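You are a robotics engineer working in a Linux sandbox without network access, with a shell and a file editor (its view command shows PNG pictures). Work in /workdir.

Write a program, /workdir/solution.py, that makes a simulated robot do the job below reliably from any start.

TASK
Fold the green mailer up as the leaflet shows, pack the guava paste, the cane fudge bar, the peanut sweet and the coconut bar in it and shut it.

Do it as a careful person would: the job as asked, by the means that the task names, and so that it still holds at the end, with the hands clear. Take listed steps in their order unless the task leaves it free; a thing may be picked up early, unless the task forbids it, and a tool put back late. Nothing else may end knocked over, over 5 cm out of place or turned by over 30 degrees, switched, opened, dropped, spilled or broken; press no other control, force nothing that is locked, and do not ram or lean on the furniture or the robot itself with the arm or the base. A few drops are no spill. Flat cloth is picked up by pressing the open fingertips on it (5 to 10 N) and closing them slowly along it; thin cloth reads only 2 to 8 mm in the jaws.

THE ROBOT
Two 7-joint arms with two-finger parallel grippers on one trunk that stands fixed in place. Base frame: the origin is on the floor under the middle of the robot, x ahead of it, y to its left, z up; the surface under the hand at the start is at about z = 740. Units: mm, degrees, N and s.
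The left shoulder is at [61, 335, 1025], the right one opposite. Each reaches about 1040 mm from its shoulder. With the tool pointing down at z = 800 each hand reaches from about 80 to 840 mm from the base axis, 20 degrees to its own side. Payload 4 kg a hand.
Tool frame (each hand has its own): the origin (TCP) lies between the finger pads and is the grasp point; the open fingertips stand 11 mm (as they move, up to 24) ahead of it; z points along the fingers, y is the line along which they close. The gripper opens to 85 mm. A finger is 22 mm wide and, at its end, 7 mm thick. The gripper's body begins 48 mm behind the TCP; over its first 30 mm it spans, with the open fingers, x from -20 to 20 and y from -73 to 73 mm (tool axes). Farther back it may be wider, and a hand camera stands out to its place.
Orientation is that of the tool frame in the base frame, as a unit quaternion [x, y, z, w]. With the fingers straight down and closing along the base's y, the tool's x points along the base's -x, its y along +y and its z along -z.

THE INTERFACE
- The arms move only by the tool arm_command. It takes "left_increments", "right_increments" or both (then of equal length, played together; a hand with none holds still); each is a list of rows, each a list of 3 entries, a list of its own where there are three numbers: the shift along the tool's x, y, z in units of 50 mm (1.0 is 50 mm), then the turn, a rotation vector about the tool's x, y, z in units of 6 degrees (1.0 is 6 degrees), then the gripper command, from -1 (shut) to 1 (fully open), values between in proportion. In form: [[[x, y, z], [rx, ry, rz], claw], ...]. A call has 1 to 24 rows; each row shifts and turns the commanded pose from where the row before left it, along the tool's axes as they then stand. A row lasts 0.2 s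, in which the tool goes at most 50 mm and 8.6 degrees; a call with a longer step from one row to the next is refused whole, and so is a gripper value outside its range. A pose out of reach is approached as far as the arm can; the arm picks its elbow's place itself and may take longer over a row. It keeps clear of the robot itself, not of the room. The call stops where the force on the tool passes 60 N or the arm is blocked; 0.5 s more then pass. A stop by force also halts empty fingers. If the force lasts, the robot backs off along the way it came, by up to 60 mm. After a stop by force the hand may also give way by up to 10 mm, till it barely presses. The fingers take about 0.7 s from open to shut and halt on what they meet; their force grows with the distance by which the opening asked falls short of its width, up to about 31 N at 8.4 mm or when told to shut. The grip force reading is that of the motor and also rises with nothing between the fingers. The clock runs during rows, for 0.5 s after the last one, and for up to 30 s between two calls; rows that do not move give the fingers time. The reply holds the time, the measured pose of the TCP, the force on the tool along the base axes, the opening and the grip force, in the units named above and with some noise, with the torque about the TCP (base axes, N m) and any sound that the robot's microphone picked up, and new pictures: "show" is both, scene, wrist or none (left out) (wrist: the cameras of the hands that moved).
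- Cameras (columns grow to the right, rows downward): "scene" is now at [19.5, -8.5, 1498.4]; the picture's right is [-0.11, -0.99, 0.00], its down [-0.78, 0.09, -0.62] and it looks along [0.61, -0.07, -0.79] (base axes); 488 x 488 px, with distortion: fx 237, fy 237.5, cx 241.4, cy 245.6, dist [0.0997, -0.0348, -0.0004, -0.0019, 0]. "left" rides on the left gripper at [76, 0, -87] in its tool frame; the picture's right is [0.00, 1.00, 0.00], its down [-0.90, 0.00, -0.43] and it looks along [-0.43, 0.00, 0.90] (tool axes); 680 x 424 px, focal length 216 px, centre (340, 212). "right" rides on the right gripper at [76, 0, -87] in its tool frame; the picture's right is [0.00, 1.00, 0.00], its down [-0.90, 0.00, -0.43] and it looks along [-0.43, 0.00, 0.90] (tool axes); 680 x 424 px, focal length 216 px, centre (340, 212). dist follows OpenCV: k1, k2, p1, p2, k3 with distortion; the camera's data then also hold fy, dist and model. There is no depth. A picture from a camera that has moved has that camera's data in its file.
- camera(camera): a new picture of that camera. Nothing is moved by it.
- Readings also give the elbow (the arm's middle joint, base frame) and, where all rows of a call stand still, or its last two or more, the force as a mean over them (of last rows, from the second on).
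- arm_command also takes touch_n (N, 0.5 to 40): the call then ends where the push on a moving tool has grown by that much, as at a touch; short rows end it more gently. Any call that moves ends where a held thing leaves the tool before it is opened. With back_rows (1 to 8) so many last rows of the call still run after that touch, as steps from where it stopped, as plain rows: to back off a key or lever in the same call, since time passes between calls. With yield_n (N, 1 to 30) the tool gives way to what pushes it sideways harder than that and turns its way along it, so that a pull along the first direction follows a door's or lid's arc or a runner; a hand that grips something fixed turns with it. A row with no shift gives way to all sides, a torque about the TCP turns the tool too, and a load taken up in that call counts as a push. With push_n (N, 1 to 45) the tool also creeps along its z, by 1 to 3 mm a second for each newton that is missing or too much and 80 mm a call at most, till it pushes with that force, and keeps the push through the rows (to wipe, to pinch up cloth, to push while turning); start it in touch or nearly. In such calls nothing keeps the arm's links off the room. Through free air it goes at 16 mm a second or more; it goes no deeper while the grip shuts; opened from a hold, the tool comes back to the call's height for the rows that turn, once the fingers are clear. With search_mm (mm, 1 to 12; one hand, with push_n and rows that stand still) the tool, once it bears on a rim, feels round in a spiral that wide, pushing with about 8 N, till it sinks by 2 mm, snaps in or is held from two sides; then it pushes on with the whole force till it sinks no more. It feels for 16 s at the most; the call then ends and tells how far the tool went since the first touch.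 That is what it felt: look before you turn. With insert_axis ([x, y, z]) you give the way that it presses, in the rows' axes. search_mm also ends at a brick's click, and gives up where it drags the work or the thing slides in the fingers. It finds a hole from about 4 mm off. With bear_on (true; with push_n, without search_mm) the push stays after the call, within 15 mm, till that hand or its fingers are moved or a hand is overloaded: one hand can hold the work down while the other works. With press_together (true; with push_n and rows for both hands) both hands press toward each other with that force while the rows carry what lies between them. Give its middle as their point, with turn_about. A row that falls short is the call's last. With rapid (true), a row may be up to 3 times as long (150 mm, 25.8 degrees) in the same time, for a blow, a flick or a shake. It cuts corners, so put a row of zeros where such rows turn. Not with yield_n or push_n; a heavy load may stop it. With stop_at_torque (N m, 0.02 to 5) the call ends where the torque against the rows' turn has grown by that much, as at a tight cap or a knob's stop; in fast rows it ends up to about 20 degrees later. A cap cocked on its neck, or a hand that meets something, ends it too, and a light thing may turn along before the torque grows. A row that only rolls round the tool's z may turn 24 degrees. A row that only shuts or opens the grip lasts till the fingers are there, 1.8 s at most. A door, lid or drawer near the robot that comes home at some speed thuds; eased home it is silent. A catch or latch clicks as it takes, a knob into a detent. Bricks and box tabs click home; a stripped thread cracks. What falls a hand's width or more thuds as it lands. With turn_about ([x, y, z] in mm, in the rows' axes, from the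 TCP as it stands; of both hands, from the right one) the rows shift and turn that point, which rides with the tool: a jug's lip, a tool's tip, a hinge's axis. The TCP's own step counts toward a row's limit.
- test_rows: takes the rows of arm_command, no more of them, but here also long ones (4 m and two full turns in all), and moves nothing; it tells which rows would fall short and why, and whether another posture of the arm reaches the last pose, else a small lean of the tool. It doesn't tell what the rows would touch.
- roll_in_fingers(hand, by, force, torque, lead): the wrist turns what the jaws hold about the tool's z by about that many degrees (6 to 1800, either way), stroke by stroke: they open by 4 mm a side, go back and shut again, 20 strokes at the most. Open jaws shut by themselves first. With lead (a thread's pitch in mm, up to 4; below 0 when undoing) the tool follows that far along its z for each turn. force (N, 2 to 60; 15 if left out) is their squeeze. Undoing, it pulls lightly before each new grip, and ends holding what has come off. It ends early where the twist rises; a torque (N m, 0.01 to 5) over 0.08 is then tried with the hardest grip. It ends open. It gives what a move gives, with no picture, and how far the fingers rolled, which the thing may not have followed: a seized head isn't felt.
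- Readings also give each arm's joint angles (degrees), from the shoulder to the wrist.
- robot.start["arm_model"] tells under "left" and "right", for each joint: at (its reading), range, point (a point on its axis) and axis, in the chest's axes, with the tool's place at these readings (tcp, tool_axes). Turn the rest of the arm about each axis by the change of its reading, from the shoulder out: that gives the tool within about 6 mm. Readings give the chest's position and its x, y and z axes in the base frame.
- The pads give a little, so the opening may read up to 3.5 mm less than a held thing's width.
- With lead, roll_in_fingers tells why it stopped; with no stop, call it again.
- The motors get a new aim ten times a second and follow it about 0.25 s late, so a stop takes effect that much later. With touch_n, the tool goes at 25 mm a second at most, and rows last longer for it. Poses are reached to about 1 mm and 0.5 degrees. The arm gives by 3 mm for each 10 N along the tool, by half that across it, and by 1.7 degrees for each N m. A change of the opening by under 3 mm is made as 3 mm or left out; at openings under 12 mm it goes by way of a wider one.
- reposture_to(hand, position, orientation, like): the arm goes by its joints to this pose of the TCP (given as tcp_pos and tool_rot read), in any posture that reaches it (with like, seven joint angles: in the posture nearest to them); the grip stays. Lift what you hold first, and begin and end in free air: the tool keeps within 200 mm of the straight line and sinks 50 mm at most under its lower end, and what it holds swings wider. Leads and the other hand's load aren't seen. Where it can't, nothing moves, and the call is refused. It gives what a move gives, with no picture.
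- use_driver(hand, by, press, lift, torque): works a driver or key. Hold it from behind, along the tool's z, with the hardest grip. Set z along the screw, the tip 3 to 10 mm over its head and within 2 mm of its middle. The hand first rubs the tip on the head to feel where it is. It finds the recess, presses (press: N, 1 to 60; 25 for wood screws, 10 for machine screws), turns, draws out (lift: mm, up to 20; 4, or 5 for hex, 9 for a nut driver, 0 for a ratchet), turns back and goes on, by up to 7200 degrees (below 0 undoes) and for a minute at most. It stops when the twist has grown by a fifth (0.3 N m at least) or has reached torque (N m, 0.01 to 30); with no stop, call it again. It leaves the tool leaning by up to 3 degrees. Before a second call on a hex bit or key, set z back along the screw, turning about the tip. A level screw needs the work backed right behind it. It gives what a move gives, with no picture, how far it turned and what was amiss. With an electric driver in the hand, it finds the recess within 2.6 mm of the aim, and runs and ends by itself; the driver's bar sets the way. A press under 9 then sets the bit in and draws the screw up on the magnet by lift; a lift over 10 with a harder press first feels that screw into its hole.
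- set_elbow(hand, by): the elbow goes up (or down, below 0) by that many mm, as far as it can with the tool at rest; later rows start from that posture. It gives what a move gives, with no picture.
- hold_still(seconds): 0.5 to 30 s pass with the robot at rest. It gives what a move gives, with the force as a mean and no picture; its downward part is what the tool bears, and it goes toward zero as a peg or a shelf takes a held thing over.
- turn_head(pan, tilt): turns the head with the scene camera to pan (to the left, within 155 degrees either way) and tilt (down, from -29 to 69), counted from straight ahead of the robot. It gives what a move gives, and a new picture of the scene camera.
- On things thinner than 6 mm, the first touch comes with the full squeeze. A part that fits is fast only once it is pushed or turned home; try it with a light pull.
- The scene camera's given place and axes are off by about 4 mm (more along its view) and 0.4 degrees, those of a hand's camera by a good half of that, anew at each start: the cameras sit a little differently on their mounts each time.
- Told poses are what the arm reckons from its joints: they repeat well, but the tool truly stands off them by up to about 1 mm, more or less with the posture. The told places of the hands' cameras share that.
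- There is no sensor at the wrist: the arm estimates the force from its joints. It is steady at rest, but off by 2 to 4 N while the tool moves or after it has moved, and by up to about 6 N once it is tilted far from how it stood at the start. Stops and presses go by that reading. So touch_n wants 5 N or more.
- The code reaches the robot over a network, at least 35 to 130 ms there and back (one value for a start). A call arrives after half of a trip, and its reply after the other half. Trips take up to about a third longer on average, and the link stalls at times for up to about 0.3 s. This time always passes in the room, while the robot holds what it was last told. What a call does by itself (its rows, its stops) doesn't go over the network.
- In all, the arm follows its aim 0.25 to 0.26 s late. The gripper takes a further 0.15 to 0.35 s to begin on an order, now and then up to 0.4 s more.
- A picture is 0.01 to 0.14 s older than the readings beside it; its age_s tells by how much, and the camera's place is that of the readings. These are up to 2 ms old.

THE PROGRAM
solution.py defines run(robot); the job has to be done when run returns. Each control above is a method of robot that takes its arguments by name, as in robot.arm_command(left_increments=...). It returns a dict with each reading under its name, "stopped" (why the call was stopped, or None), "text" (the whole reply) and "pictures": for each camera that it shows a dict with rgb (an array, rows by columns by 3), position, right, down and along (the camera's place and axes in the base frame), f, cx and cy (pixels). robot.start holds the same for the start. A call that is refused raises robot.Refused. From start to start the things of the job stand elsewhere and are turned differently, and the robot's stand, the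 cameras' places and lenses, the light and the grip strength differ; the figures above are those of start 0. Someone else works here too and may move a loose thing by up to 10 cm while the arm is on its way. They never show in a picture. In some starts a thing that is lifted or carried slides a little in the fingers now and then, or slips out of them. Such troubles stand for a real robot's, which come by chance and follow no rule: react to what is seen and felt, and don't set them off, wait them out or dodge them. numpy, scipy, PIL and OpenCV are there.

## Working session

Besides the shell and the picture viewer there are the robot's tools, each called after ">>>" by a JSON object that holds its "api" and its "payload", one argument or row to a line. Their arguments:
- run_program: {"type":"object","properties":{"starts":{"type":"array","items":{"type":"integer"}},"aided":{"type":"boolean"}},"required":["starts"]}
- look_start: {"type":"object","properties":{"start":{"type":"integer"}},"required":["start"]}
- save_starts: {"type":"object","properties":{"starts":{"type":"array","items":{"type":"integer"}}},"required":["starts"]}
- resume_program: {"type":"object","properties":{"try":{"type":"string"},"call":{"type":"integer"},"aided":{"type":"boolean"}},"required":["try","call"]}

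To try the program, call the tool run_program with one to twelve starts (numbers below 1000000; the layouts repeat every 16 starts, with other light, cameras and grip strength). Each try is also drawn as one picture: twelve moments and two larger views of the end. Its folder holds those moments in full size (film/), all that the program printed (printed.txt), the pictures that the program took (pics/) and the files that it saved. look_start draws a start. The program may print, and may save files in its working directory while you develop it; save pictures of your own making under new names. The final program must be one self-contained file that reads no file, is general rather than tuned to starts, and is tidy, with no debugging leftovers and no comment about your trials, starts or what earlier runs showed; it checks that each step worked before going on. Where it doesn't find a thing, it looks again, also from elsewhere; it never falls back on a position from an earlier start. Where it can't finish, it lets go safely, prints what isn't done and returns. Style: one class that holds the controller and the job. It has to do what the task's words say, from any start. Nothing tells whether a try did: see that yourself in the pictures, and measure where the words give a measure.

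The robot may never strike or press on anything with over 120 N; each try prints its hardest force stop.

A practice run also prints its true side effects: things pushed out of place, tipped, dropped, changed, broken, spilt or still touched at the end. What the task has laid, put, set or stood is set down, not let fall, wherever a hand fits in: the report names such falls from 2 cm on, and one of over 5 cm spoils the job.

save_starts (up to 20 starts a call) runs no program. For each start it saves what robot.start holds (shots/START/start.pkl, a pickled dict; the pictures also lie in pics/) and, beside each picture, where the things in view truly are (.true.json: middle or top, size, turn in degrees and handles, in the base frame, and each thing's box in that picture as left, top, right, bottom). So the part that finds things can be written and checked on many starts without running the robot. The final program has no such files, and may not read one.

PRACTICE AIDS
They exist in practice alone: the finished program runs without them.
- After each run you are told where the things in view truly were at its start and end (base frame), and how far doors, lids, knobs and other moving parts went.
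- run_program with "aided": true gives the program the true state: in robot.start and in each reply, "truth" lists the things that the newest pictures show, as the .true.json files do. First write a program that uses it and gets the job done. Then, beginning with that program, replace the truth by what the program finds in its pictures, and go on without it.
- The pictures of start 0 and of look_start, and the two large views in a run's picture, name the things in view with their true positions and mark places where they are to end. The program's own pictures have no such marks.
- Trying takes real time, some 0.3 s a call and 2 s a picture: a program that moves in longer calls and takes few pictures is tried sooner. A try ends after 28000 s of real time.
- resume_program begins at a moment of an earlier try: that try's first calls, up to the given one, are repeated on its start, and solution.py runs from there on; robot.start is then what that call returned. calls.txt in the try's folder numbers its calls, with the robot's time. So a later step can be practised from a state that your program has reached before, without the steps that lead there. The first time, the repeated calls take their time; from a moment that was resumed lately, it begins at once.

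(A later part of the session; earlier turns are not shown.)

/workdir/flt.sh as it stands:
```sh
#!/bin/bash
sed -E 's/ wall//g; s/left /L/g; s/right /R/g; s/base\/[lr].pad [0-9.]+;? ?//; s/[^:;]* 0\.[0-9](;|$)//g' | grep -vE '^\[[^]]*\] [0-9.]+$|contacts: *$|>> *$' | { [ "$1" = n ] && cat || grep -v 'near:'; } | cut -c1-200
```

>>> {"api": "run_program", "payload": {
  "starts": [0,6,11,9,7,10],
  "aided": true
}}

```text
start 0: the program ran to its end; ended at 344 s after 226 calls; force stops 0; side effects: sweet box is still touched; sweet box right back ear is still touched; picture: runs/024_start0/film.png
truly, at the start (base frame, mm): green mailer middle [631.0, -127.0, 741.0], turned 7.0 degrees; guava paste middle [753.0, 183.0, 750.0], turned -165.0 degrees; green mailer inside top [630.0, -123.0, 743.0], turned 7.0 degrees; cane fudge bar middle [512.0, 288.0, 750.0], turned -14.0 degrees; peanut sweet middle [563.0, -464.0, 749.0], turned 140.0 degrees; coconut bar middle [684.0, -409.0, 749.0], turned 142.0 degrees; green mailer tuck flap middle [599.0, 113.0, 741.0], turned to -0.0 degrees (shut 90.0, open 0.0); green mailer left lid wing middle [507.0, 23.0, 741.0], turned to 0.0 degrees (shut 90.0, open 0.0); green mailer lid middle [610.0, 36.0, 741.0], turned to -0.0 degrees (shut 90.0, open 0.0); green mailer left front ear middle [529.0, -223.0, 741.0], turned to -0.0 degrees (shut 90.0, open 0.0); green mailer left back ear middle [508.0, -61.0, 741.0], turned to 0.0 degrees (shut 90.0, open 0.0); green mailer back wall middle [620.0, -45.0, 741.0], turned to -0.0 degrees (shut 90.0, open 0.0); green mailer front wall middle [642.0, -209.0, 741.0], turned to 0.0 degrees (shut 90.0, open 0.0); green mailer right lid wing middle [712.0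, 50.0, 741.0], turned to 0.0 degrees (shut 90.0, open 0.0); green mailer left wall top middle [477.0, -147.0, 741.0], turned to 0.0 degrees (shut 90.0, open 0.0); green mailer left inner wall middle [446.0, -151.0, 741.0], turned to 0.0 degrees (shut 90.0, open 0.0)
truly, at the end (base frame, mm): green mailer middle [461.0, 3.0, 741.0], turned -90.0 degrees; guava paste middle [732.0, 250.0, 750.0], turned -165.0 degrees; green mailer inside top [465.0, 3.0, 743.0], turned -90.0 degrees; cane fudge bar middle [512.0, 288.0, 750.0], turned -14.0 degrees; peanut sweet middle [563.0, -464.0, 749.0], turned 140.0 degrees; coconut bar middle [684.0, -409.0, 749.0], turned 142.0 degrees; green mailer right back ear middle [498.0, -86.0, 773.0], turned to 91.7 degrees (shut 90.0, open 0.0); green mailer right front ear middle [431.0, -86.0, 770.0], turned to 91.2 degrees (shut 90.0, open 0.0); green mailer back wall middle [521.0, 4.0, 770.0], turned to 78.8 degrees (shut 90.0, open 0.0); green mailer front wall middle [406.0, 3.0, 770.0], turned to 87.7 degrees (shut 90.0, open 0.0); green mailer right outer wall middle [463.0, -119.0, 742.0], turned to 0.0 degrees (shut 90.0, open 0.0); green mailer lid middle [532.0, 4.0, 851.0], turned to 5.4 degrees (shut 90.0, open 0.0); green mailer right wall top middle [463.0, -152.0, 742.0], turned to 0.0 degrees (shut 90.0, open 0.0); green mailer right lid wing middle [530.0, -99.0, 851.0], turned to 7.7 degrees (shut 90.0, open 0.0); green mailer left lid wing middle [531.0, 107.0, 851.0], turned to 1.3 degrees (shut 90.0, open 0.0); green mailer left back ear middle [497.0, 92.0, 773.0], turned to 93.5 degrees (shut 90.0, open 0.0)
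truly, parts that move: green mailer tuck flap turns from 90 (shut) to 0 (open) degrees: -0 at the start, -0 to -0 on the way, 0 at the end; green mailer left lid wing turns from 90 (shut) to 0 (open) degrees: 0 at the start, -0.4 to 1.4 on the way, 1.3 at the end; green mailer lid turns from 90 (shut) to 0 (open) degrees: -0 at the start, -10.4 to 8.2 on the way, 5.4 at the end; green mailer left front ear turns from 90 (shut) to 0 (open) degrees: -0 at the start, -27.9 to 171.6 on the way, 93.8 at the end; green mailer left back ear turns from 90 (shut) to 0 (open) degrees: 0 at the start, -27.2 to 171.3 on the way, 93.5 at the end; green mailer back wall turns from 90 (shut) to 0 (open) degrees: -0 at the start, -0.3 to 146 on the way, 78.8 at the end; green mailer front wall turns from 90 (shut) to 0 (open) degrees: 0 at the start, -2.8 to 146.5 on the way, 87.7 at the end; green mailer right lid wing turns from 90 (shut) to 0 (open) degrees: 0 at the start, 0 to 19.5 on the way, 7.7 at the end
Trouble in squaring the walls: the front and back walls are not upright

start 6: the program ran to its end; ended at 358 s after 259 calls; force stops 0; side effects: sweet box is still touched; picture: runs/024_start6/film.png
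truly, at the start (base frame, mm): green mailer middle [649.0, -67.0, 741.0], turned 57.0 degrees; guava paste middle [517.0, 295.0, 750.0], turned 157.0 degrees; green mailer inside top [646.0, -64.0, 743.0], turned 57.0 degrees; cane fudge bar middle [653.0, 260.0, 750.0], turned 170.0 degrees; peanut sweet middle [700.0, -321.0, 749.0], turned -152.0 degrees; coconut bar middle [478.0, -285.0, 749.0], turned 4.0 degrees; green mailer left inner wall middle [548.0, -223.0, 741.0], turned to 0.0 degrees (shut 90.0, open 0.0); green mailer left wall top middle [565.0, -197.0, 741.0], turned to 0.0 degrees (shut 90.0, open 0.0); green mailer right lid wing middle [566.0, 110.0, 741.0], turned to 0.0 degrees (shut 90.0, open 0.0); green mailer left outer wall middle [582.0, -169.0, 741.0], turned to -0.0 degrees (shut 90.0, open 0.0); green mailer left back ear middle [519.0, -118.0, 741.0], turned to 0.0 degrees (shut 90.0, open 0.0); green mailer tuck flap middle [446.0, 65.0, 741.0], turned to -0.0 degrees (shut 90.0, open 0.0); green mailer lid middle [511.0, 23.0, 741.0], turned to -0.0 degrees (shut 90.0, open 0.0); green mailer left front ear middle [656.0, -206.0, 741.0], turned to -0.0 degrees (shut 90.0, open 0.0); green mailer right back ear middle [642.0, 73.0, 741.0], turned to 0.0 degrees (shut 90.0, open 0.0); green mailer left lid wing middle [454.0, -63.0, 741.0], turned to 0.0 degrees (shut 90.0, open 0.0)
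truly, at the end (base frame, mm): green mailer middle [439.0, 4.0, 741.0], turned -92.0 degrees; guava paste middle [517.0, 295.0, 750.0], turned 157.0 degrees; green mailer inside top [443.0, 4.0, 743.0], turned -92.0 degrees; cane fudge bar middle [653.0, 260.0, 750.0], turned 170.0 degrees; peanut sweet middle [671.0, -349.0, 749.0], turned -152.0 degrees; coconut bar middle [478.0, -285.0, 749.0], turned 4.0 degrees; green mailer right back ear middle [468.0, -87.0, 771.0], turned to 91.6 degrees (shut 90.0, open 0.0); green mailer right front ear middle [404.0, -85.0, 770.0], turned to 88.6 degrees (shut 90.0, open 0.0); green mailer back wall middle [496.0, 1.0, 771.0], turned to 84.0 degrees (shut 90.0, open 0.0); green mailer front wall middle [384.0, 6.0, 770.0], turned to 87.9 degrees (shut 90.0, open 0.0); green mailer right outer wall middle [434.0, -118.0, 742.0], turned to 0.0 degrees (shut 90.0, open 0.0); green mailer lid middle [503.0, 1.0, 851.0], turned to 1.1 degrees (shut 90.0, open 0.0); green mailer right wall top middle [432.0, -151.0, 742.0], turned to 0.1 degrees (shut 90.0, open 0.0); green mailer right lid wing middle [496.0, -102.0, 852.0], turned to 8.3 degrees (shut 90.0, open 0.0); green mailer left lid wing middle [507.0, 104.0, 852.0], turned to 1.3 degrees (shut 90.0, open 0.0); green mailer left front ear middle [411.0, 93.0, 770.0], turned to 93.8 degrees (shut 90.0, open 0.0)
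truly, parts that move: green mailer left inner wall turns from 90 (shut) to 0 (open) degrees: 0 at the start, 0 to 0 on the way, 0 at the end; green mailer left wall top turns from 90 (shut) to 0 (open) degrees: 0 at the start, 0 to 0.1 on the way, 0.1 at the end; green mailer right lid wing turns from 90 (shut) to 0 (open) degrees: 0 at the start, 0 to 20.3 on the way, 8.3 at the end; green mailer left outer wall turns from 90 (shut) to 0 (open) degrees: -0 at the start, -0 to 0.1 on the way, 0 at the end; green mailer left back ear turns from 90 (shut) to 0 (open) degrees: 0 at the start, -27.8 to 169.2 on the way, 92.2 at the end; green mailer tuck flap turns from 90 (shut) to 0 (open) degrees: -0 at the start, -0 to -0 on the way, 0 at the end; green mailer lid turns from 90 (shut) to 0 (open) degrees: -0 at the start, -10.3 to 8.6 on the way, 1.1 at the end; green mailer left front ear turns from 90 (shut) to 0 (open) degrees: -0 at the start, -27.9 to 172 on the way, 93.8 at the end
Trouble in squaring the walls: the box does not slide to the table's edge

start 11: the program ran to its end; ended at 94 s after 55 calls; force stops 0; side effects: none; picture: runs/024_start11/film.png
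truly, at the start (base frame, mm): green mailer middle [570.0, -106.0, 741.0], turned -111.0 degrees; guava paste middle [833.0, 140.0, 750.0], turned -118.0 degrees; green mailer inside top [574.0, -107.0, 743.0], turned -111.0 degrees; cane fudge bar middle [632.0, 192.0, 750.0], turned -99.0 degrees; peanut sweet middle [635.0, -471.0, 749.0], turned -76.0 degrees; coconut bar middle [829.0, -419.0, 749.0], turned 19.0 degrees; green mailer right inner wall middle [503.0, -280.0, 741.0], turned to 0.0 degrees (shut 90.0, open 0.0); green mailer right wall top middle [514.0, -250.0, 741.0], turned to 0.0 degrees (shut 90.0, open 0.0); green mailer right back ear middle [605.0, -241.0, 741.0], turned to 0.0 degrees (shut 90.0, open 0.0); green mailer right outer wall middle [526.0, -220.0, 741.0], turned to -0.0 degrees (shut 90.0, open 0.0); green mailer right lid wing middle [687.0, -262.0, 741.0], turned to 0.0 degrees (shut 90.0, open 0.0); green mailer right front ear middle [453.0, -182.0, 741.0], turned to -0.0 degrees (shut 90.0, open 0.0); green mailer back wall middle [648.0, -136.0, 741.0], turned to -0.0 degrees (shut 90.0, open 0.0); green mailer lid middle [724.0, -165.0, 741.0], turned to -0.0 degrees (shut 90.0, open 0.0); green mailer front wall middle [493.0, -76.0, 741.0], turned to 0.0 degrees (shut 90.0, open 0.0); green mailer left front ear middle [535.0, 30.0, 741.0], turned to -0.0 degrees (shut 90.0, open 0.0)
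truly, at the end (base frame, mm): green mailer middle [570.0, -106.0, 741.0], turned -111.0 degrees; guava paste middle [732.0, 260.0, 750.0], turned -119.0 degrees; green mailer inside top [574.0, -107.0, 743.0], turned -111.0 degrees; cane fudge bar middle [632.0, 192.0, 750.0], turned -99.0 degrees; peanut sweet middle [635.0, -471.0, 749.0], turned -76.0 degrees; coconut bar middle [787.0, -385.0, 749.0], turned 18.0 degrees; green mailer left inner wall middle [638.0, 68.0, 741.0], turned to 0.0 degrees (shut 90.0, open 0.0); green mailer left wall top middle [626.0, 39.0, 741.0], turned to 0.0 degrees (shut 90.0, open 0.0); green mailer right inner wall middle [503.0, -280.0, 741.0], turned to 0.0 degrees (shut 90.0, open 0.0); green mailer right wall top middle [514.0, -250.0, 741.0], turned to 0.0 degrees (shut 90.0, open 0.0); green mailer right outer wall middle [526.0, -220.0, 741.0], turned to -0.0 degrees (shut 90.0, open 0.0); green mailer right back ear middle [605.0, -241.0, 741.0], turned to 0.0 degrees (shut 90.0, open 0.0); green mailer left outer wall middle [615.0, 8.0, 741.0], turned to -0.0 degrees (shut 90.0, open 0.0); green mailer right front ear middle [453.0, -182.0, 741.0], turned to -0.0 degrees (shut 90.0, open 0.0); green mailer left back ear middle [688.0, -29.0, 741.0], turned to 0.0 degrees (shut 90.0, open 0.0); green mailer right lid wing middle [687.0, -262.0, 741.0], turned to 0.0 degrees (shut 90.0, open 0.0)
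truly, parts that move: green mailer right inner wall turns from 90 (shut) to 0 (open) degrees: 0 at the start, 0 to 0 on the way, 0 at the end; green mailer right wall top turns from 90 (shut) to 0 (open) degrees: 0 at the start, 0 to 0 on the way, 0 at the end; green mailer right back ear turns from 90 (shut) to 0 (open) degrees: 0 at the start, 0 to 0 on the way, 0 at the end; green mailer right outer wall turns from 90 (shut) to 0 (open) degrees: -0 at the start, -0 to -0 on the way, -0 at the end; green mailer right lid wing turns from 90 (shut) to 0 (open) degrees: 0 at the start, 0 to 0 on the way, 0 at the end; green mailer right front ear turns from 90 (shut) to 0 (open) degrees: -0 at the start, -0 to -0 on the way, -0 at the end; green mailer back wall turns from 90 (shut) to 0 (open) degrees: -0 at the start, -0 to -0 on the way, -0 at the end; green mailer lid turns from 90 (shut) to 0 (open) degrees: -0 at the start, -0 to -0 on the way, -0 at the end
Trouble in bringing the mailer to the table's edge: a pose is out of reach

start 9: the program ran to its end; ended at 279 s after 172 calls; force stops 0; side effects: sweet box is still touched; picture: runs/024_start9/film.png
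truly, at the start (base frame, mm): green mailer middle [582.0, 45.0, 741.0], turned -85.0 degrees; guava paste middle [639.0, 301.0, 750.0], turned -105.0 degrees; green mailer inside top [586.0, 46.0, 743.0], turned -85.0 degrees; cane fudge bar middle [461.0, 252.0, 750.0], turned 164.0 degrees; peanut sweet middle [744.0, -169.0, 749.0], turned -25.0 degrees; coconut bar middle [766.0, -373.0, 749.0], turned 6.0 degrees; green mailer left front ear middle [491.0, 152.0, 741.0], turned to -0.0 degrees (shut 90.0, open 0.0); green mailer left inner wall middle [567.0, 231.0, 741.0], turned to 0.0 degrees (shut 90.0, open 0.0); green mailer left wall top middle [570.0, 200.0, 741.0], turned to 0.0 degrees (shut 90.0, open 0.0); green mailer left outer wall middle [572.0, 167.0, 741.0], turned to -0.0 degrees (shut 90.0, open 0.0); green mailer right inner wall middle [597.0, -141.0, 741.0], turned to 0.0 degrees (shut 90.0, open 0.0); green mailer right front ear middle [509.0, -74.0, 741.0], turned to -0.0 degrees (shut 90.0, open 0.0); green mailer right wall top middle [594.0, -109.0, 741.0], turned to 0.0 degrees (shut 90.0, open 0.0); green mailer left back ear middle [654.0, 165.0, 741.0], turned to 0.0 degrees (shut 90.0, open 0.0); green mailer right outer wall middle [592.0, -77.0, 741.0], turned to -0.0 degrees (shut 90.0, open 0.0); green mailer front wall middle [499.0, 39.0, 741.0], turned to 0.0 degrees (shut 90.0, open 0.0)
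truly, at the end (base frame, mm): green mailer middle [440.0, 2.0, 741.0], turned -92.0 degrees; guava paste middle [639.0, 301.0, 750.0], turned -105.0 degrees; green mailer inside top [444.0, 2.0, 743.0], turned -92.0 degrees; cane fudge bar middle [462.0, 299.0, 750.0], turned 164.0 degrees; peanut sweet middle [670.0, -349.0, 749.0], turned -26.0 degrees; coconut bar middle [766.0, -373.0, 749.0], turned 6.0 degrees; green mailer right back ear middle [470.0, -87.0, 771.0], turned to 92.5 degrees (shut 90.0, open 0.0); green mailer right front ear middle [405.0, -87.0, 770.0], turned to 89.3 degrees (shut 90.0, open 0.0); green mailer front wall middle [384.0, 4.0, 770.0], turned to 87.0 degrees (shut 90.0, open 0.0); green mailer back wall middle [497.0, 1.0, 771.0], turned to 84.0 degrees (shut 90.0, open 0.0); green mailer right outer wall middle [435.0, -120.0, 742.0], turned to 0.0 degrees (shut 90.0, open 0.0); green mailer lid middle [505.0, 0.0, 851.0], turned to 0.5 degrees (shut 90.0, open 0.0); green mailer right wall top middle [434.0, -152.0, 742.0], turned to 0.1 degrees (shut 90.0, open 0.0); green mailer right lid wing middle [498.0, -103.0, 852.0], turned to 8.2 degrees (shut 90.0, open 0.0); green mailer left lid wing middle [508.0, 103.0, 852.0], turned to 0.9 degrees (shut 90.0, open 0.0); green mailer left front ear middle [411.0, 92.0, 770.0], turned to 93.0 degrees (shut 90.0, open 0.0)
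truly, parts that move: green mailer left front ear turns from 90 (shut) to 0 (open) degrees: -0 at the start, -26.5 to 170.6 on the way, 93 at the end; green mailer left inner wall turns from 90 (shut) to 0 (open) degrees: 0 at the start, 0 to 0 on the way, -0 at the end; green mailer left wall top turns from 90 (shut) to 0 (open) degrees: 0 at the start, 0 to 0.1 on the way, 0.1 at the end; green mailer left outer wall turns from 90 (shut) to 0 (open) degrees: -0 at the start, -0 to -0 on the way, 0 at the end; green mailer right inner wall turns from 90 (shut) to 0 (open) degrees: 0 at the start, 0 to 0 on the way, -0 at the end; green mailer right front ear turns from 90 (shut) to 0 (open) degrees: -0 at the start, -26.5 to 171.6 on the way, 89.3 at the end; green mailer right wall top turns from 90 (shut) to 0 (open) degrees: 0 at the start, 0 to 0.1 on the way, 0.1 at the end; green mailer left back ear turns from 90 (shut) to 0 (open) degrees: 0 at the start, -27.9 to 170.5 on the way, 92.9 at the end
Trouble in squaring the walls: the box does not slide to the table's edge

start 7: the program ran to its end; ended at 287 s after 171 calls; force stops 0; side effects: sweet box is still touched; picture: runs/024_start7/film.png
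truly, at the start (base frame, mm): green mailer middle [572.0, -114.0, 741.0], turned -75.0 degrees; guava paste middle [535.0, 185.0, 750.0], turned -59.0 degrees; green mailer inside top [576.0, -113.0, 743.0], turned -75.0 degrees; cane fudge bar middle [714.0, 202.0, 750.0], turned 14.0 degrees; peanut sweet middle [520.0, -349.0, 749.0], turned -44.0 degrees; coconut bar middle [773.0, -356.0, 749.0], turned -69.0 degrees; green mailer left inner wall middle [523.0, 66.0, 741.0], turned to 0.0 degrees (shut 90.0, open 0.0); green mailer left wall top middle [531.0, 35.0, 741.0], turned to 0.0 degrees (shut 90.0, open 0.0); green mailer right front ear middle [523.0, -245.0, 741.0], turned to -0.0 degrees (shut 90.0, open 0.0); green mailer left front ear middle [463.0, -26.0, 741.0], turned to -0.0 degrees (shut 90.0, open 0.0); green mailer left outer wall middle [540.0, 4.0, 741.0], turned to -0.0 degrees (shut 90.0, open 0.0); green mailer right wall top middle [613.0, -264.0, 741.0], turned to 0.0 degrees (shut 90.0, open 0.0); green mailer right inner wall middle [621.0, -294.0, 741.0], turned to 0.0 degrees (shut 90.0, open 0.0); green mailer right outer wall middle [604.0, -232.0, 741.0], turned to -0.0 degrees (shut 90.0, open 0.0); green mailer left back ear middle [621.0, 17.0, 741.0], turned to 0.0 degrees (shut 90.0, open 0.0); green mailer front wall middle [492.0, -136.0, 741.0], turned to 0.0 degrees (shut 90.0, open 0.0)
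truly, at the end (base frame, mm): green mailer middle [440.0, 3.0, 741.0], turned -91.0 degrees; guava paste middle [492.0, 300.0, 750.0], turned -59.0 degrees; green mailer inside top [444.0, 3.0, 743.0], turned -91.0 degrees; cane fudge bar middle [713.0, 250.0, 750.0], turned 14.0 degrees; peanut sweet middle [520.0, -349.0, 749.0], turned -44.0 degrees; coconut bar middle [773.0, -356.0, 749.0], turned -69.0 degrees; green mailer right back ear middle [471.0, -87.0, 771.0], turned to 93.0 degrees (shut 90.0, open 0.0); green mailer right front ear middle [406.0, -87.0, 770.0], turned to 88.4 degrees (shut 90.0, open 0.0); green mailer front wall middle [385.0, 4.0, 770.0], turned to 86.7 degrees (shut 90.0, open 0.0); green mailer back wall middle [497.0, 1.0, 771.0], turned to 83.9 degrees (shut 90.0, open 0.0); green mailer right outer wall middle [437.0, -120.0, 742.0], turned to 0.0 degrees (shut 90.0, open 0.0); green mailer lid middle [505.0, 1.0, 851.0], turned to 0.5 degrees (shut 90.0, open 0.0); green mailer right wall top middle [436.0, -152.0, 742.0], turned to 0.1 degrees (shut 90.0, open 0.0); green mailer right lid wing middle [500.0, -102.0, 852.0], turned to 8.1 degrees (shut 90.0, open 0.0); green mailer left lid wing middle [508.0, 104.0, 852.0], turned to 1.3 degrees (shut 90.0, open 0.0); green mailer left front ear middle [411.0, 93.0, 770.0], turned to 92.3 degrees (shut 90.0, open 0.0)
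truly, parts that move: green mailer left inner wall turns from 90 (shut) to 0 (open) degrees: 0 at the start, 0 to 0 on the way, -0 at the end; green mailer left wall top turns from 90 (shut) to 0 (open) degrees: 0 at the start, 0 to 0.1 on the way, 0.1 at the end; green mailer right front ear turns from 90 (shut) to 0 (open) degrees: -0 at the start, -25.6 to 170.6 on the way, 88.4 at the end; green mailer left front ear turns from 90 (shut) to 0 (open) degrees: -0 at the start, -25.6 to 169.1 on the way, 92.3 at the end; green mailer left outer wall turns from 90 (shut) to 0 (open) degrees: -0 at the start, -0 to 0.1 on the way, 0 at the end; green mailer right wall top turns from 90 (shut) to 0 (open) degrees: 0 at the start, 0 to 0.1 on the way, 0.1 at the end; green mailer right inner wall turns from 90 (shut) to 0 (open) degrees: 0 at the start, 0 to 0 on the way, -0 at the end; green mailer right outer wall turns from 90 (shut) to 0 (open) degrees: -0 at the start, -0 to 0.1 on the way, 0 at the end
Trouble in squaring the walls: the box does not slide to the table's edge

start 10: the program ran to its end; ended at 197 s after 116 calls; force stops 0; side effects: sweet box is still touched; picture: runs/024_start10/film.png
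truly, at the start (base frame, mm): green mailer middle [569.0, -45.0, 741.0], turned -87.0 degrees; guava paste middle [524.0, 336.0, 750.0], turned -89.0 degrees; green mailer inside top [573.0, -44.0, 743.0], turned -87.0 degrees; cane fudge bar middle [772.0, 323.0, 750.0], turned -90.0 degrees; peanut sweet middle [505.0, -361.0, 749.0], turned 149.0 degrees; coconut bar middle [772.0, -266.0, 749.0], turned 136.0 degrees; green mailer right front ear middle [494.0, -163.0, 741.0], turned to -0.0 degrees (shut 90.0, open 0.0); green mailer right inner wall middle [580.0, -231.0, 741.0], turned to 0.0 degrees (shut 90.0, open 0.0); green mailer right wall top middle [578.0, -199.0, 741.0], turned to 0.0 degrees (shut 90.0, open 0.0); green mailer right outer wall middle [576.0, -167.0, 741.0], turned to -0.0 degrees (shut 90.0, open 0.0); green mailer left inner wall middle [559.0, 142.0, 741.0], turned to 0.0 degrees (shut 90.0, open 0.0); green mailer right back ear middle [657.0, -154.0, 741.0], turned to 0.0 degrees (shut 90.0, open 0.0); green mailer front wall middle [487.0, -49.0, 741.0], turned to 0.0 degrees (shut 90.0, open 0.0); green mailer left wall top middle [561.0, 110.0, 741.0], turned to 0.0 degrees (shut 90.0, open 0.0); green mailer left front ear middle [482.0, 64.0, 741.0], turned to -0.0 degrees (shut 90.0, open 0.0); green mailer left outer wall middle [563.0, 78.0, 741.0], turned to -0.0 degrees (shut 90.0, open 0.0)
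truly, at the end (base frame, mm): green mailer middle [464.0, 1.0, 741.0], turned -89.0 degrees; guava paste middle [524.0, 336.0, 750.0], turned -89.0 degrees; green mailer inside top [468.0, 1.0, 743.0], turned -89.0 degrees; cane fudge bar middle [730.0, 350.0, 750.0], turned -90.0 degrees; peanut sweet middle [505.0, -361.0, 749.0], turned 149.0 degrees; coconut bar middle [772.0, -266.0, 749.0], turned 136.0 degrees; green mailer back wall middle [523.0, 1.0, 770.0], turned to 79.2 degrees (shut 90.0, open 0.0); green mailer front wall middle [405.0, 0.0, 770.0], turned to 80.1 degrees (shut 90.0, open 0.0); green mailer left outer wall middle [463.0, 123.0, 741.0], turned to 0.0 degrees (shut 90.0, open 0.0); green mailer left back ear middle [527.0, 114.0, 768.0], turned to -12.5 degrees (shut 90.0, open 0.0); green mailer left front ear middle [399.0, 113.0, 768.0], turned to -11.8 degrees (shut 90.0, open 0.0); green mailer lid middle [539.0, 1.0, 850.0], turned to -0.2 degrees (shut 90.0, open 0.0); green mailer left wall top middle [462.0, 155.0, 742.0], turned to 0.1 degrees (shut 90.0, open 0.0); green mailer right front ear middle [429.0, -88.0, 773.0], turned to 93.3 degrees (shut 90.0, open 0.0); green mailer right back ear middle [500.0, -88.0, 773.0], turned to 92.3 degrees (shut 90.0, open 0.0); green mailer right lid wing middle [537.0, -102.0, 851.0], turned to 8.1 degrees (shut 90.0, open 0.0)
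truly, parts that move: green mailer right front ear turns from 90 (shut) to 0 (open) degrees: -0 at the start, -26.1 to 170.6 on the way, 93.3 at the end; green mailer right inner wall turns from 90 (shut) to 0 (open) degrees: 0 at the start, 0 to 0 on the way, -0 at the end; green mailer right wall top turns from 90 (shut) to 0 (open) degrees: 0 at the start, 0 to 0.1 on the way, 0.1 at the end; green mailer right outer wall turns from 90 (shut) to 0 (open) degrees: -0 at the start, -0 to -0 on the way, -0 at the end; green mailer left inner wall turns from 90 (shut) to 0 (open) degrees: 0 at the start, 0 to 0 on the way, 0 at the end; green mailer right back ear turns from 90 (shut) to 0 (open) degrees: 0 at the start, -27.4 to 169.2 on the way, 92.3 at the end; green mailer front wall turns from 90 (shut) to 0 (open) degrees: 0 at the start, -2.9 to 145.7 on the way, 80.1 at the end; green mailer left wall top turns from 90 (shut) to 0 (open) degrees: 0 at the start, 0 to 0.1 on the way, 0.1 at the end
Trouble in turning the right ears in: an ear is not turned in
```

```bash
cd /workdir; cat runs/024_start6/log.txt | ./flt.sh | cut -c1-170; for s in 0 9 7 10 11; do echo "--- $s"; cat runs/024_start$s/log.txt | ./flt.sh | grep -E "look|survey|edge|>>|!!|sight" | cut -c1-170; done
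```

```text
== step 0 finding the things call 0 t=0.0
  sight#0 cocon 0.97  478,-285,3 err -0.5,-0.5,-1 z749
  sight#0 peanu 0.93  698,-323,28 err -1.7,-1.6,-0 z749
  sight#0 guava 0.75  517,293,157 err -0.1,-2.4,-0 z750
  sight#0 cane  0.82  653,257,169 err -0.3,-2.6,-1 z750
  survey#0 648.1,-68.0,56.9 err -0.9,-1.0,-0.1 gw 0.94,0.004
   edge [4.11128e+02 3.00000e-03] [1.3, -2.8, 6.7, 0.2, -0.1, -0.3] [0.8, -1.4, 4.7, 0.1, -0.0, 0.2] [1.0, 3.0, -3.9, 0.0, 0.1, 0.3]
== step 1 bringing the mailer to the table's edge call 14 t=18.9
  look position#1 648.1,-68.0,57.0 err -0.9,-1.0,-0.0 gw 0.98,0.004
  sight#2 peanu 0.87  699,-322,28 err -1.4,-0.9,-0 z749
  sight#3 peanu 0.76  699,-322,27 err -1.0,-0.9,-1 z749
[take:671] 52.4 R w=58.1/18N
[take:672] 53.7 R w=58.1/18N
[shift_sweet:707] 55.3 R w=58.1/18N
[shift_sweet:708] 56.7 R w=58.1/18N
  look position#4 648.0,-68.2,57.0 err -1.0,-1.2,-0.0 gw 0.98,0.003
[position:829] 75.4 R e=1,-0,8 F=-3,4,14 L e=-0,-0,8 F=0,3,11
  look position#5 648.6,-67.4,57.0 err -0.4,-0.4,-0.0 gw 0.60,0.000
[drag:802] 79.4 R e=4,-5,9 F=3,-5,14 L e=-2,0,8 F=0,4,11
[drag:804] 80.2 R e=0,-0,8 F=-4,2,17 L e=0,0,8 F=2,3,11
  look position#6 619.7,-60.8,27.2 err -1.3,-1.8,0.2 gw 0.99,0.000
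[position:829] 90.2 R e=1,1,8 F=-4,2,15 L e=-1,1,8 F=-2,4,14
  look position#7 619.6,-60.5,27.0 err -1.4,-1.5,0.0 gw 0.60,0.000
[drag:802] 94.0 R e=6,-3,8 F=4,-4,15 L e=-3,0,8 F=-6,4,12
[drag:804] 94.8 R e=0,-0,8 F=-5,-1,17 L e=-0,-0,8 F=-1,2,11
  look position#8 605.3,-57.5,2.7 err -0.7,-1.5,-0.3 gw 0.97,0.005
[position:829] 103.3 R e=0,1,8 F=-3,-1,12 L e=-1,-0,8 F=-4,1,13
  look position#9 605.4,-57.0,2.6 err -0.6,-1.0,-0.4 gw 0.59,0.000
[drag:802] 107.0 R e=6,-1,8 F=7,-3,14 L e=-4,-1,8 F=-8,3,12
[drag:804] 107.7 R e=0,0,8 F=-4,-4,17 L e=-0,-0,8 F=-2,5,10
  look position#10 581.3,-45.5,-21.5 err -0.7,-1.5,-0.5 gw 0.97,0.002
[position:829] 116.3 R e=-0,1,8 F=-4,-3,13 L e=-1,-1,8 F=-5,1,14
  look position#11 581.4,-45.1,-21.6 err -0.6,-1.1,-0.6 gw 0.55,0.000
[drag:802] 119.8 R e=5,2,8 F=7,1,14 L e=-2,-4,8 F=-8,-1,11
[drag:804] 120.5 R e=0,0,8 F=-0,-3,16 L e=-0,-0,8 F=-5,3,11
  look position#12 559.2,-28.9,-51.8 err -0.8,-0.9,0.2 gw 0.97,0.002
[position:829] 130.2 R e=-0,1,8 F=-2,-5,14 L e=-1,-0,8 F=-4,-0,16
  look position#13 559.8,-27.7,-52.0 err -0.2,0.3,-0.0 gw 0.56,0.001
[drag:802] 133.6 R e=0,6,8 F=3,7,15 L e=6,-1,8 F=7,-3,11
[drag:804] 134.4 R e=-0,0,8 F=1,-4,18 L e=0,-0,8 F=-3,-2,15
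  look position#14 490.2,-14.9,-74.3 err 0.2,-1.9,-0.3 gw 0.99,0.000
[position:829] 142.7 R e=-1,1,8 F=1,-4,15 L e=-1,-0,8 F=-4,-3,16
  look position#15 490.0,-14.7,-74.3 err -0.0,-1.7,-0.3 gw 0.62,0.002
[drag:802] 144.8 R e=-1,7,8 F=1,6,15 L e=7,-1,8 F=8,-3,12
[drag:804] 145.6 R e=-0,0,8 F=3,-5,18 L e=0,0,8 F=-2,-2,16
  look position#16 474.0,-6.5,-83.3 err -0.0,-1.5,-0.3 gw 0.98,0.000
[position:829] 155.2 R e=-1,1,8 F=1,-2,17 L e=-1,-0,8 F=-1,-3,14
  look position#17 473.8,-6.4,-83.3 err -0.2,-1.4,-0.3 gw 0.62,0.003
[drag:802] 156.8 R e=-1,6,8 F=1,6,16 L e=5,-1,8 F=5,-2,13
[drag:804] 157.6 R e=-0,-0,8 F=3,-5,18 L e=0,0,8 F=-2,-3,15
  look position#18 467.5,-3.5,-87.0 err 0.5,-1.5,0.0 gw 0.96,0.000
[position:829] 166.3 R e=-1,0,8 F=3,-2,18 L e=-1,-0,8 F=-3,-2,18
  look position#19 467.5,-3.4,-87.0 err 0.5,-1.4,-0.0 gw 0.63,0.000
[drag:802] 167.8 R e=0,6,8 F=4,6,16 L e=4,1,8 F=2,-1,14
[drag:804] 168.6 R e=-0,0,8 F=4,-4,18 L e=0,-0,8 F=-2,-2,17
  look position#20 465.0,-2.0,-88.4 err -0.0,-1.0,-0.4 gw 0.96,0.000
[position:829] 177.5 R e=-1,0,8 F=3,-3,18 L e=-1,0,8 F=-3,-4,15
  look position#21 465.0,-2.2,-88.5 err -0.0,-1.2,-0.5 gw 0.63,0.002
[drag:802] 178.9 R e=0,6,8 F=4,8,18 L e=3,2,8 F=1,-0,14
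[drag:804] 179.7 R e=0,0,8 F=4,-3,20 L e=0,-0,8 F=-4,-2,17
  look position#22 463.7,-1.4,-89.1 err -0.3,-1.4,-0.1 gw 0.96,0.000
== step 2 raising the back call 170 t=190.5
  look back_wall#23 464.1,-1.6,-89.1 err 0.1,-1.6,-0.1 gw 1.00,0.000
[press:846] 203.9 L e=0,0,17 F=-6,-10,38
[back_wall:883] 211.5 R e=-0,5,9 F=1,6,16
  look back_wall#24 463.6,-0.5,-88.9 err -0.4,-0.5,0.1 back=85/87 gw 0.69,0.005
== step 3 raising the front call 188 t=234.8
[press:846] 240.9 L e=-0,1,15 F=-7,-5,36
[front_wall:909] 247.4 R e=-0,-4,6 F=3,-12,12
[press:846] 270.2 L e=0,1,15 F=-5,-8,30
  look front_wall#25 463.7,-0.4,-88.9 err -0.3,-1.4,0.1 front=88/88 gw 0.86,0.011
== step 4 turning the Rears in call 203 t=274.1
  look ears#26 464.2,-0.5,-88.9 err 0.2,-0.5,0.1 Rfroear=90/94 Rbacear=90/92 gw 0.86,0.017
== step 5 turning the Lears in call 214 t=302.2
[press:846] 309.4 R e=1,1,15 F=5,-6,29
  look ears#27 461.3,2.3,-89.7 err 0.3,0.3,0.3 gw 0.89,0.000
  look ears#28 461.6,2.1,-89.7 err 0.6,0.1,0.3 Lfroear=90/94 gw 0.87,0.006
== step 6 squaring thes call 232 t=336.1
  look square#29 461.9,2.4,-89.7 err 0.9,-0.6,0.3 gw 0.85,0.004
[drag:802] 350.2 R e=0,12,15 F=3,11,23
[drag:804] 351.0 R e=-0,1,15 F=3,-4,28
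  look square#30 443.1,3.7,-92.1 err 1.1,-0.3,-0.1 gw 0.84,0.005
[drag:802] 352.3 R e=-0,12,15 F=0,9,23
[drag:804] 353.1 R e=-0,1,15 F=2,-5,29
  look square#31 439.6,3.6,-92.6 err 0.6,-0.4,-0.6 gw 0.84,0.006
[drag:802] 354.4 R e=-0,12,15 F=0,9,24
[drag:804] 355.2 R e=-0,1,15 F=3,-3,28
  look square#32 439.4,3.6,-92.7 err 0.4,-0.4,-0.7 gw 0.84,0.006
[drag:802] 356.5 R e=-1,12,15 F=-0,10,23
[drag:804] 357.2 R e=-0,1,15 F=3,-5,28
  look square#33 439.6,3.6,-92.6 err 0.6,-0.4,-0.6 gw 0.84,0.006
!! Trouble in squaring thes: the box does not slide to the table's edge
   TRUE green[439.0, 4.0, 741.0]-92.0 guava[517.0, 295.0, 750.0]157.0 cane [653.0, 260.0, 750.0]170.0 peanu[671.0, -349.0, 749.0]-152.0 cocon[478.0, -285.0, 749.0]4.0 Rba
--- 0
  sight#0 cocon 0.89  685,-409,142 err 1.3,0.2,0 z749
  sight#0 peanu 0.91  565,-463,141 err 1.7,0.6,1 z749
  sight#0 guava 0.80  753,184,195 err -0.3,0.6,-0 z750
  sight#0 cane  0.82  512,289,346 err -0.0,0.7,0 z750
  survey#0 631.6,-127.3,7.6 err 0.6,-0.3,0.6 gw 0.98,0.000
   edge [ 4.11905e+02 -2.00000e-03] [2.5, -2.2, 4.6, 0.0, -0.0, -0.3] [1.6, 0.5, -0.2, 0.2, -0.1, -0.1] [-0.7, -0.9, 5.6, -0.1, 0.1, -0.0]
== step 1 bringing the mailer to the table's edge call 14 t=36.5
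  look position#1 631.7,-127.3,7.6 err 0.7,-0.3,0.6 gw 0.96,0.000
  sight#2 guava 0.74  753,184,195 err 0.4,0.8,-0 z750
  sight#3 guava 0.78  753,184,195 err 0.3,1.0,-0 z750
  look position#4 631.8,-127.4,7.6 err 0.8,-0.4,0.6 gw 0.96,0.000
  look position#5 630.8,-126.4,7.4 err -0.2,0.6,-0.6 gw 0.59,0.000
  look position#6 591.4,-58.7,-14.5 err 0.4,-0.7,0.5 gw 0.97,0.000
  look position#7 590.4,-58.0,-14.7 err -0.6,0.0,0.3 gw 0.55,0.000
  look position#8 568.4,-36.6,-38.7 err 1.4,-0.6,0.3 gw 0.96,0.003
  look position#9 567.7,-35.6,-38.9 err 0.7,0.4,0.1 gw 0.55,0.003
  look position#10 550.6,-15.9,-68.1 err 0.6,-0.9,-0.1 gw 0.99,0.000
  look position#11 550.8,-15.9,-68.0 err 0.8,-0.9,0.0 gw 0.62,0.002
  look position#12 481.5,-7.2,-82.0 err 1.5,-1.2,0.0 gw 0.99,0.000
  look position#13 481.6,-7.3,-82.0 err 1.6,-1.3,0.0 gw 0.62,0.000
  look position#14 468.5,-2.7,-86.6 err 1.5,-0.7,0.4 gw 0.97,0.000
  look position#15 468.4,-2.5,-86.6 err 1.4,-0.5,0.4 gw 0.63,0.000
  look position#16 465.9,-1.9,-88.0 err 0.9,-0.9,-0.0 gw 0.96,0.000
  look position#17 465.9,-1.4,-88.0 err 0.9,-0.4,-0.0 gw 0.65,0.000
  look position#18 464.9,-1.6,-88.8 err 1.9,-1.6,0.2 gw 0.96,0.000
  look position#19 464.8,-1.0,-88.8 err 1.8,-1.0,0.2 gw 0.63,0.000
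  look position#20 464.6,-1.4,-88.9 err 1.6,-1.4,0.1 gw 0.96,0.000
  look back_wall#21 464.2,-1.6,-88.9 err 1.2,-1.6,0.1 gw 1.00,0.000
  look back_wall#22 463.6,-0.7,-88.7 err 1.6,-1.7,0.3 back=85/86 gw 0.69,0.013
  look front_wall#23 464.2,-0.5,-88.6 err 1.2,-1.5,0.4 front=82/87 gw 0.84,0.016
  look ears#24 464.6,-0.6,-88.6 err 1.6,-0.6,0.4 Rfroear=90/94 Rbacear=90/92 gw 0.85,0.016
  look ears#25 461.6,2.8,-89.2 err 0.6,-0.2,-0.2 front=80/86 gw 0.87,0.004
  look ears#26 462.0,3.0,-89.2 err 1.0,0.0,-0.2 Lbacear=90/94 gw 0.88,0.008
  look square#27 462.6,2.9,-89.4 err 1.6,-0.1,0.6 gw 0.87,0.007
!! Trouble in squaring thes: the front and backs are not upright
--- 9
  sight#0 cocon 0.97  764,-373,6 err -1.8,0.2,-0 z749
  sight#0 peanu 0.97  742,-168,155 err -1.7,0.6,-0 z749
  sight#0 guava 0.87  640,301,255 err 0.8,-0.1,-0 z750
  sight#0 cane  0.83  462,252,163 err 1.0,-0.0,-1 z750
  survey#0 581.5,45.8,-85.7 err -0.5,0.8,-0.7 gw 0.96,0.007
   edge [4.10723e+02 3.00000e-03] [-0.5, 1.4, 4.7, -0.4, 0.1, 0.4] [0.7, 1.0, -0.5, 0.0, -0.0, -0.0] [-3.6, 0.0, -0.8, 0.4, 0.1, 0.2]
== step 1 bringing the mailer to the table's edge call 14 t=18.3
  look position#1 581.4,45.8,-85.7 err -0.6,0.8,-0.7 gw 0.94,0.000
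  sight#2 peanu 0.96  743,-172,155 err -1.2,-2.6,-0 z749
  sight#3 peanu 0.95  743,-172,155 err -1.4,-2.6,0 z749
  sight#4 cane  0.83  460,251,163 err -0.7,-0.6,-1 z750
  sight#5 cane  0.69  460,251,163 err -0.6,-1.1,-1 z750
  look position#6 581.6,45.7,-85.7 err -0.4,0.7,-0.7 gw 0.94,0.003
  look position#7 581.9,46.2,-85.7 err -0.1,1.2,-0.7 gw 0.60,0.001
  look position#8 472.6,2.9,-88.3 err 0.6,0.9,-0.3 gw 0.98,0.000
  look position#9 472.5,2.7,-88.4 err 0.5,0.7,-0.4 gw 0.61,0.000
  look position#10 463.5,0.1,-89.6 err 0.5,1.1,-0.6 gw 0.96,0.000
  look back_wall#11 463.4,-0.1,-89.6 err 0.4,0.9,-0.6 gw 1.00,0.000
  look back_wall#12 462.8,-0.0,-89.1 err -0.2,1.0,-0.1 back=85/87 gw 0.69,0.009
  look front_wall#13 463.2,-0.5,-89.1 err 0.2,0.5,-0.1 front=87/87 back=78/82 lid=5/-0 gw 0.84,0.012
  look ears#14 463.6,-0.9,-89.1 err -0.4,0.1,-0.1 back=75/79 lid=5/-0 Rfroear=90/94 Rbacear=90/93 gw 0.83,0.020
  look ears#15 461.2,2.1,-89.6 err 0.2,1.1,-0.6 gw 0.87,0.000
  look ears#16 461.6,2.3,-89.6 err -0.4,1.3,-0.6 Lbacear=90/93 gw 0.85,0.005
  look square#17 461.8,2.4,-89.6 err -0.2,0.4,-0.6 gw 0.83,0.003
  look square#18 442.9,3.2,-91.7 err -0.1,1.2,-0.7 gw 0.82,0.004
  look square#19 440.8,3.2,-92.0 err -0.2,1.2,-0.0 gw 0.83,0.003
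  look square#20 439.8,3.3,-92.2 err -0.2,1.3,-0.2 gw 0.83,0.003
  look square#21 439.7,3.3,-92.2 err -0.3,1.3,-0.2 gw 0.82,0.003
!! Trouble in squaring thes: the box does not slide to the table's edge
--- 7
  sight#0 cocon 0.97  773,-355,111 err 0.0,1.1,0 z749
  sight#0 peanu 0.96  522,-348,136 err 2.0,0.8,-0 z749
  sight#0 guava 0.80  536,185,301 err 0.6,-0.4,-0 z750
  sight#0 cane  0.77  714,202,14 err -0.4,0.2,0 z750
  survey#0 572.7,-113.8,-74.6 err 0.7,0.2,0.4 gw 0.96,0.000
   edge [ 4.1203e+02 -1.0000e-03] [2.0, 1.2, 4.5, -0.1, -0.3, 0.1] [-1.9, 0.9, 7.9, -0.1, 0.0, -0.1] [0.7, -0.3, 3.3, 0.1, -0.1, -0.0]
== step 1 bringing the mailer to the table's edge call 14 t=21.0
  look position#1 572.6,-114.0,-74.6 err 0.6,0.0,0.4 gw 0.96,0.000
  sight#2 guava 0.77  535,185,301 err -0.2,-0.2,-0 z750
  sight#3 guava 0.83  535,185,301 err -0.1,-0.3,-0 z750
  sight#4 cane  0.81  714,202,14 err 0.3,-0.2,0 z750
  sight#5 cane  0.80  714,202,14 err -0.2,0.1,0 z750
  look position#6 572.5,-113.9,-74.6 err 0.5,0.1,0.4 gw 0.96,0.000
  look position#7 572.6,-114.1,-74.5 err 0.6,-0.1,0.5 gw 0.58,0.000
  look position#8 474.4,-15.3,-88.2 err 0.4,-0.3,-0.2 gw 0.97,0.000
  look position#9 474.0,-15.0,-88.0 err 0.0,-0.0,-0.0 gw 0.61,0.000
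  look position#10 464.9,-2.1,-89.7 err 0.9,-0.1,0.3 gw 0.95,0.000
  look back_wall#11 464.8,-2.0,-89.7 err 0.8,0.0,0.3 gw 1.00,0.000
  look back_wall#12 464.6,-0.7,-89.4 err 0.6,0.3,0.6 back=85/87 gw 0.74,0.005
  look front_wall#13 465.8,-0.6,-88.6 err 0.8,0.4,0.4 front=87/87 gw 0.85,0.014
  look ears#14 466.3,-0.8,-88.6 err 1.3,0.2,0.4 Rfroear=90/93 Rbacear=90/93 gw 0.84,0.022
  look ears#15 464.9,0.9,-88.8 err 0.9,-0.1,0.2 gw 0.87,0.000
  look ears#16 465.2,1.0,-88.7 err 1.2,-0.0,0.3 Lfroear=90/92 Lbacear=90/94 gw 0.86,0.007
  look square#17 466.1,1.0,-89.1 err 1.1,-0.0,-0.1 gw 0.82,0.003
  look square#18 443.9,2.2,-91.1 err 0.9,-0.8,-0.1 gw 0.83,0.003
  look square#19 441.4,2.4,-91.3 err 1.4,-0.6,-0.3 gw 0.83,0.001
  look square#20 441.5,2.5,-91.3 err 1.5,-0.5,-0.3 gw 0.82,0.001
  look square#21 441.4,2.4,-91.3 err 1.4,-0.6,-0.3 gw 0.82,0.001
!! Trouble in squaring thes: the box does not slide to the table's edge
--- 10
  sight#0 cocon 0.97  771,-267,136 err -0.7,-1.5,0 z749
  sight#0 peanu 0.96  506,-363,149 err 1.2,-1.8,0 z749
  sight#0 guava 0.86  524,337,271 err 0.2,1.3,0 z750
  sight#0 cane  0.81  771,321,270 err -0.6,-2.4,0 z750
  survey#0 569.5,-46.4,-86.8 err 0.5,-1.4,0.2 gw 0.95,0.000
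   edge [ 4.11286e+02 -1.00000e-03] [-0.1, 0.1, 7.1, -0.1, -0.2, 0.0] [1.3, 2.1, -0.0, -0.1, 0.0, -0.2] [0.3, 2.2, -0.4, 0.2, -0.0, -0.1]
== step 1 bringing the mailer to the table's edge call 14 t=19.2
  look position#1 569.3,-46.5,-86.8 err 0.3,-1.5,0.2 gw 0.97,0.000
  sight#2 cane  0.63  773,325,270 err 0.9,1.9,-0 z750
  sight#3 cane  0.66  773,325,270 err 1.4,2.2,-0 z750
  look position#4 569.4,-46.5,-86.8 err 0.4,-1.5,0.2 gw 0.97,0.000
  look position#5 569.7,-46.4,-86.8 err 0.7,-1.4,0.2 gw 0.60,0.000
  look position#6 472.0,-5.5,-89.2 err 0.0,-2.5,-0.2 gw 0.98,0.000
  look position#7 472.2,-5.1,-89.2 err 0.2,-2.1,-0.2 gw 0.63,0.000
  look position#8 463.3,-1.4,-89.6 err 0.3,-2.4,0.4 gw 0.96,0.000
  look back_wall#9 463.4,-1.6,-89.6 err 0.4,-2.6,0.4 gw 1.00,0.000
  look back_wall#10 462.9,-1.0,-89.4 err -0.1,-2.0,0.6 back=85/86 gw 0.71,0.005
  look front_wall#11 463.5,-0.8,-89.3 err 0.5,-1.8,-0.3 front=87/87 gw 0.84,0.016
  look ears#12 463.8,-1.0,-89.4 err -0.2,-2.0,-0.4 Rfroear=0/93 Rbacear=90/92 gw 0.83,0.018
!! Trouble in turning the Rears in: an ear is not turned in
--- 11
  sight#0 cocon 0.97  830,-416,20 err 1.3,3.2,1 z749
  sight#0 peanu 0.94  638,-471,105 err 2.8,0.5,1 z749
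  sight#0 guava 0.70  833,141,242 err -0.1,1.4,-0 z750
  sight#0 cane  0.81  631,189,262 err -1.2,-2.5,1 z750
  survey#0 571.6,-106.7,-110.8 err 1.6,-0.7,0.2 gw 0.99,0.000
   edge [461.075   0.   ] [3.6, 1.4, 1.5, -0.2, 0.2, -0.3] [1.3, 1.5, 0.1, -0.2, 0.1, -0.1] [-1.2, -0.7, 1.9, 0.3, 0.0, -0.2]
== step 1 bringing the mailer to the table's edge call 14 t=22.4
  look position#1 572.1,-107.2,-110.8 err 2.1,-1.2,0.2 gw 0.97,0.000
  sight#2 cocon 0.98  830,-419,19 err 1.3,0.0,0 z749
  sight#3 cocon 0.56 NONE 932,-283,109 err 145.5,101.6,-89 z749
  sight#4 cocon 0.97  788,-383,18 err 1.2,2.5,0 z749
  sight#4 guava 0.35  839,151,243 err 5.5,11.2,1 z750
  sight#5 guava 0.66  832,140,242 err -0.5,0.5,0 z750
    >> Lhand out of reach, approached as far as the arm can: row 5 (row 5: joint 4 at its end (1 is at the shoulder); short by 2.0 mm and 4.0 degrees)
!! Trouble in bringing the mailer to the table's edge: a pose is out of reach
```

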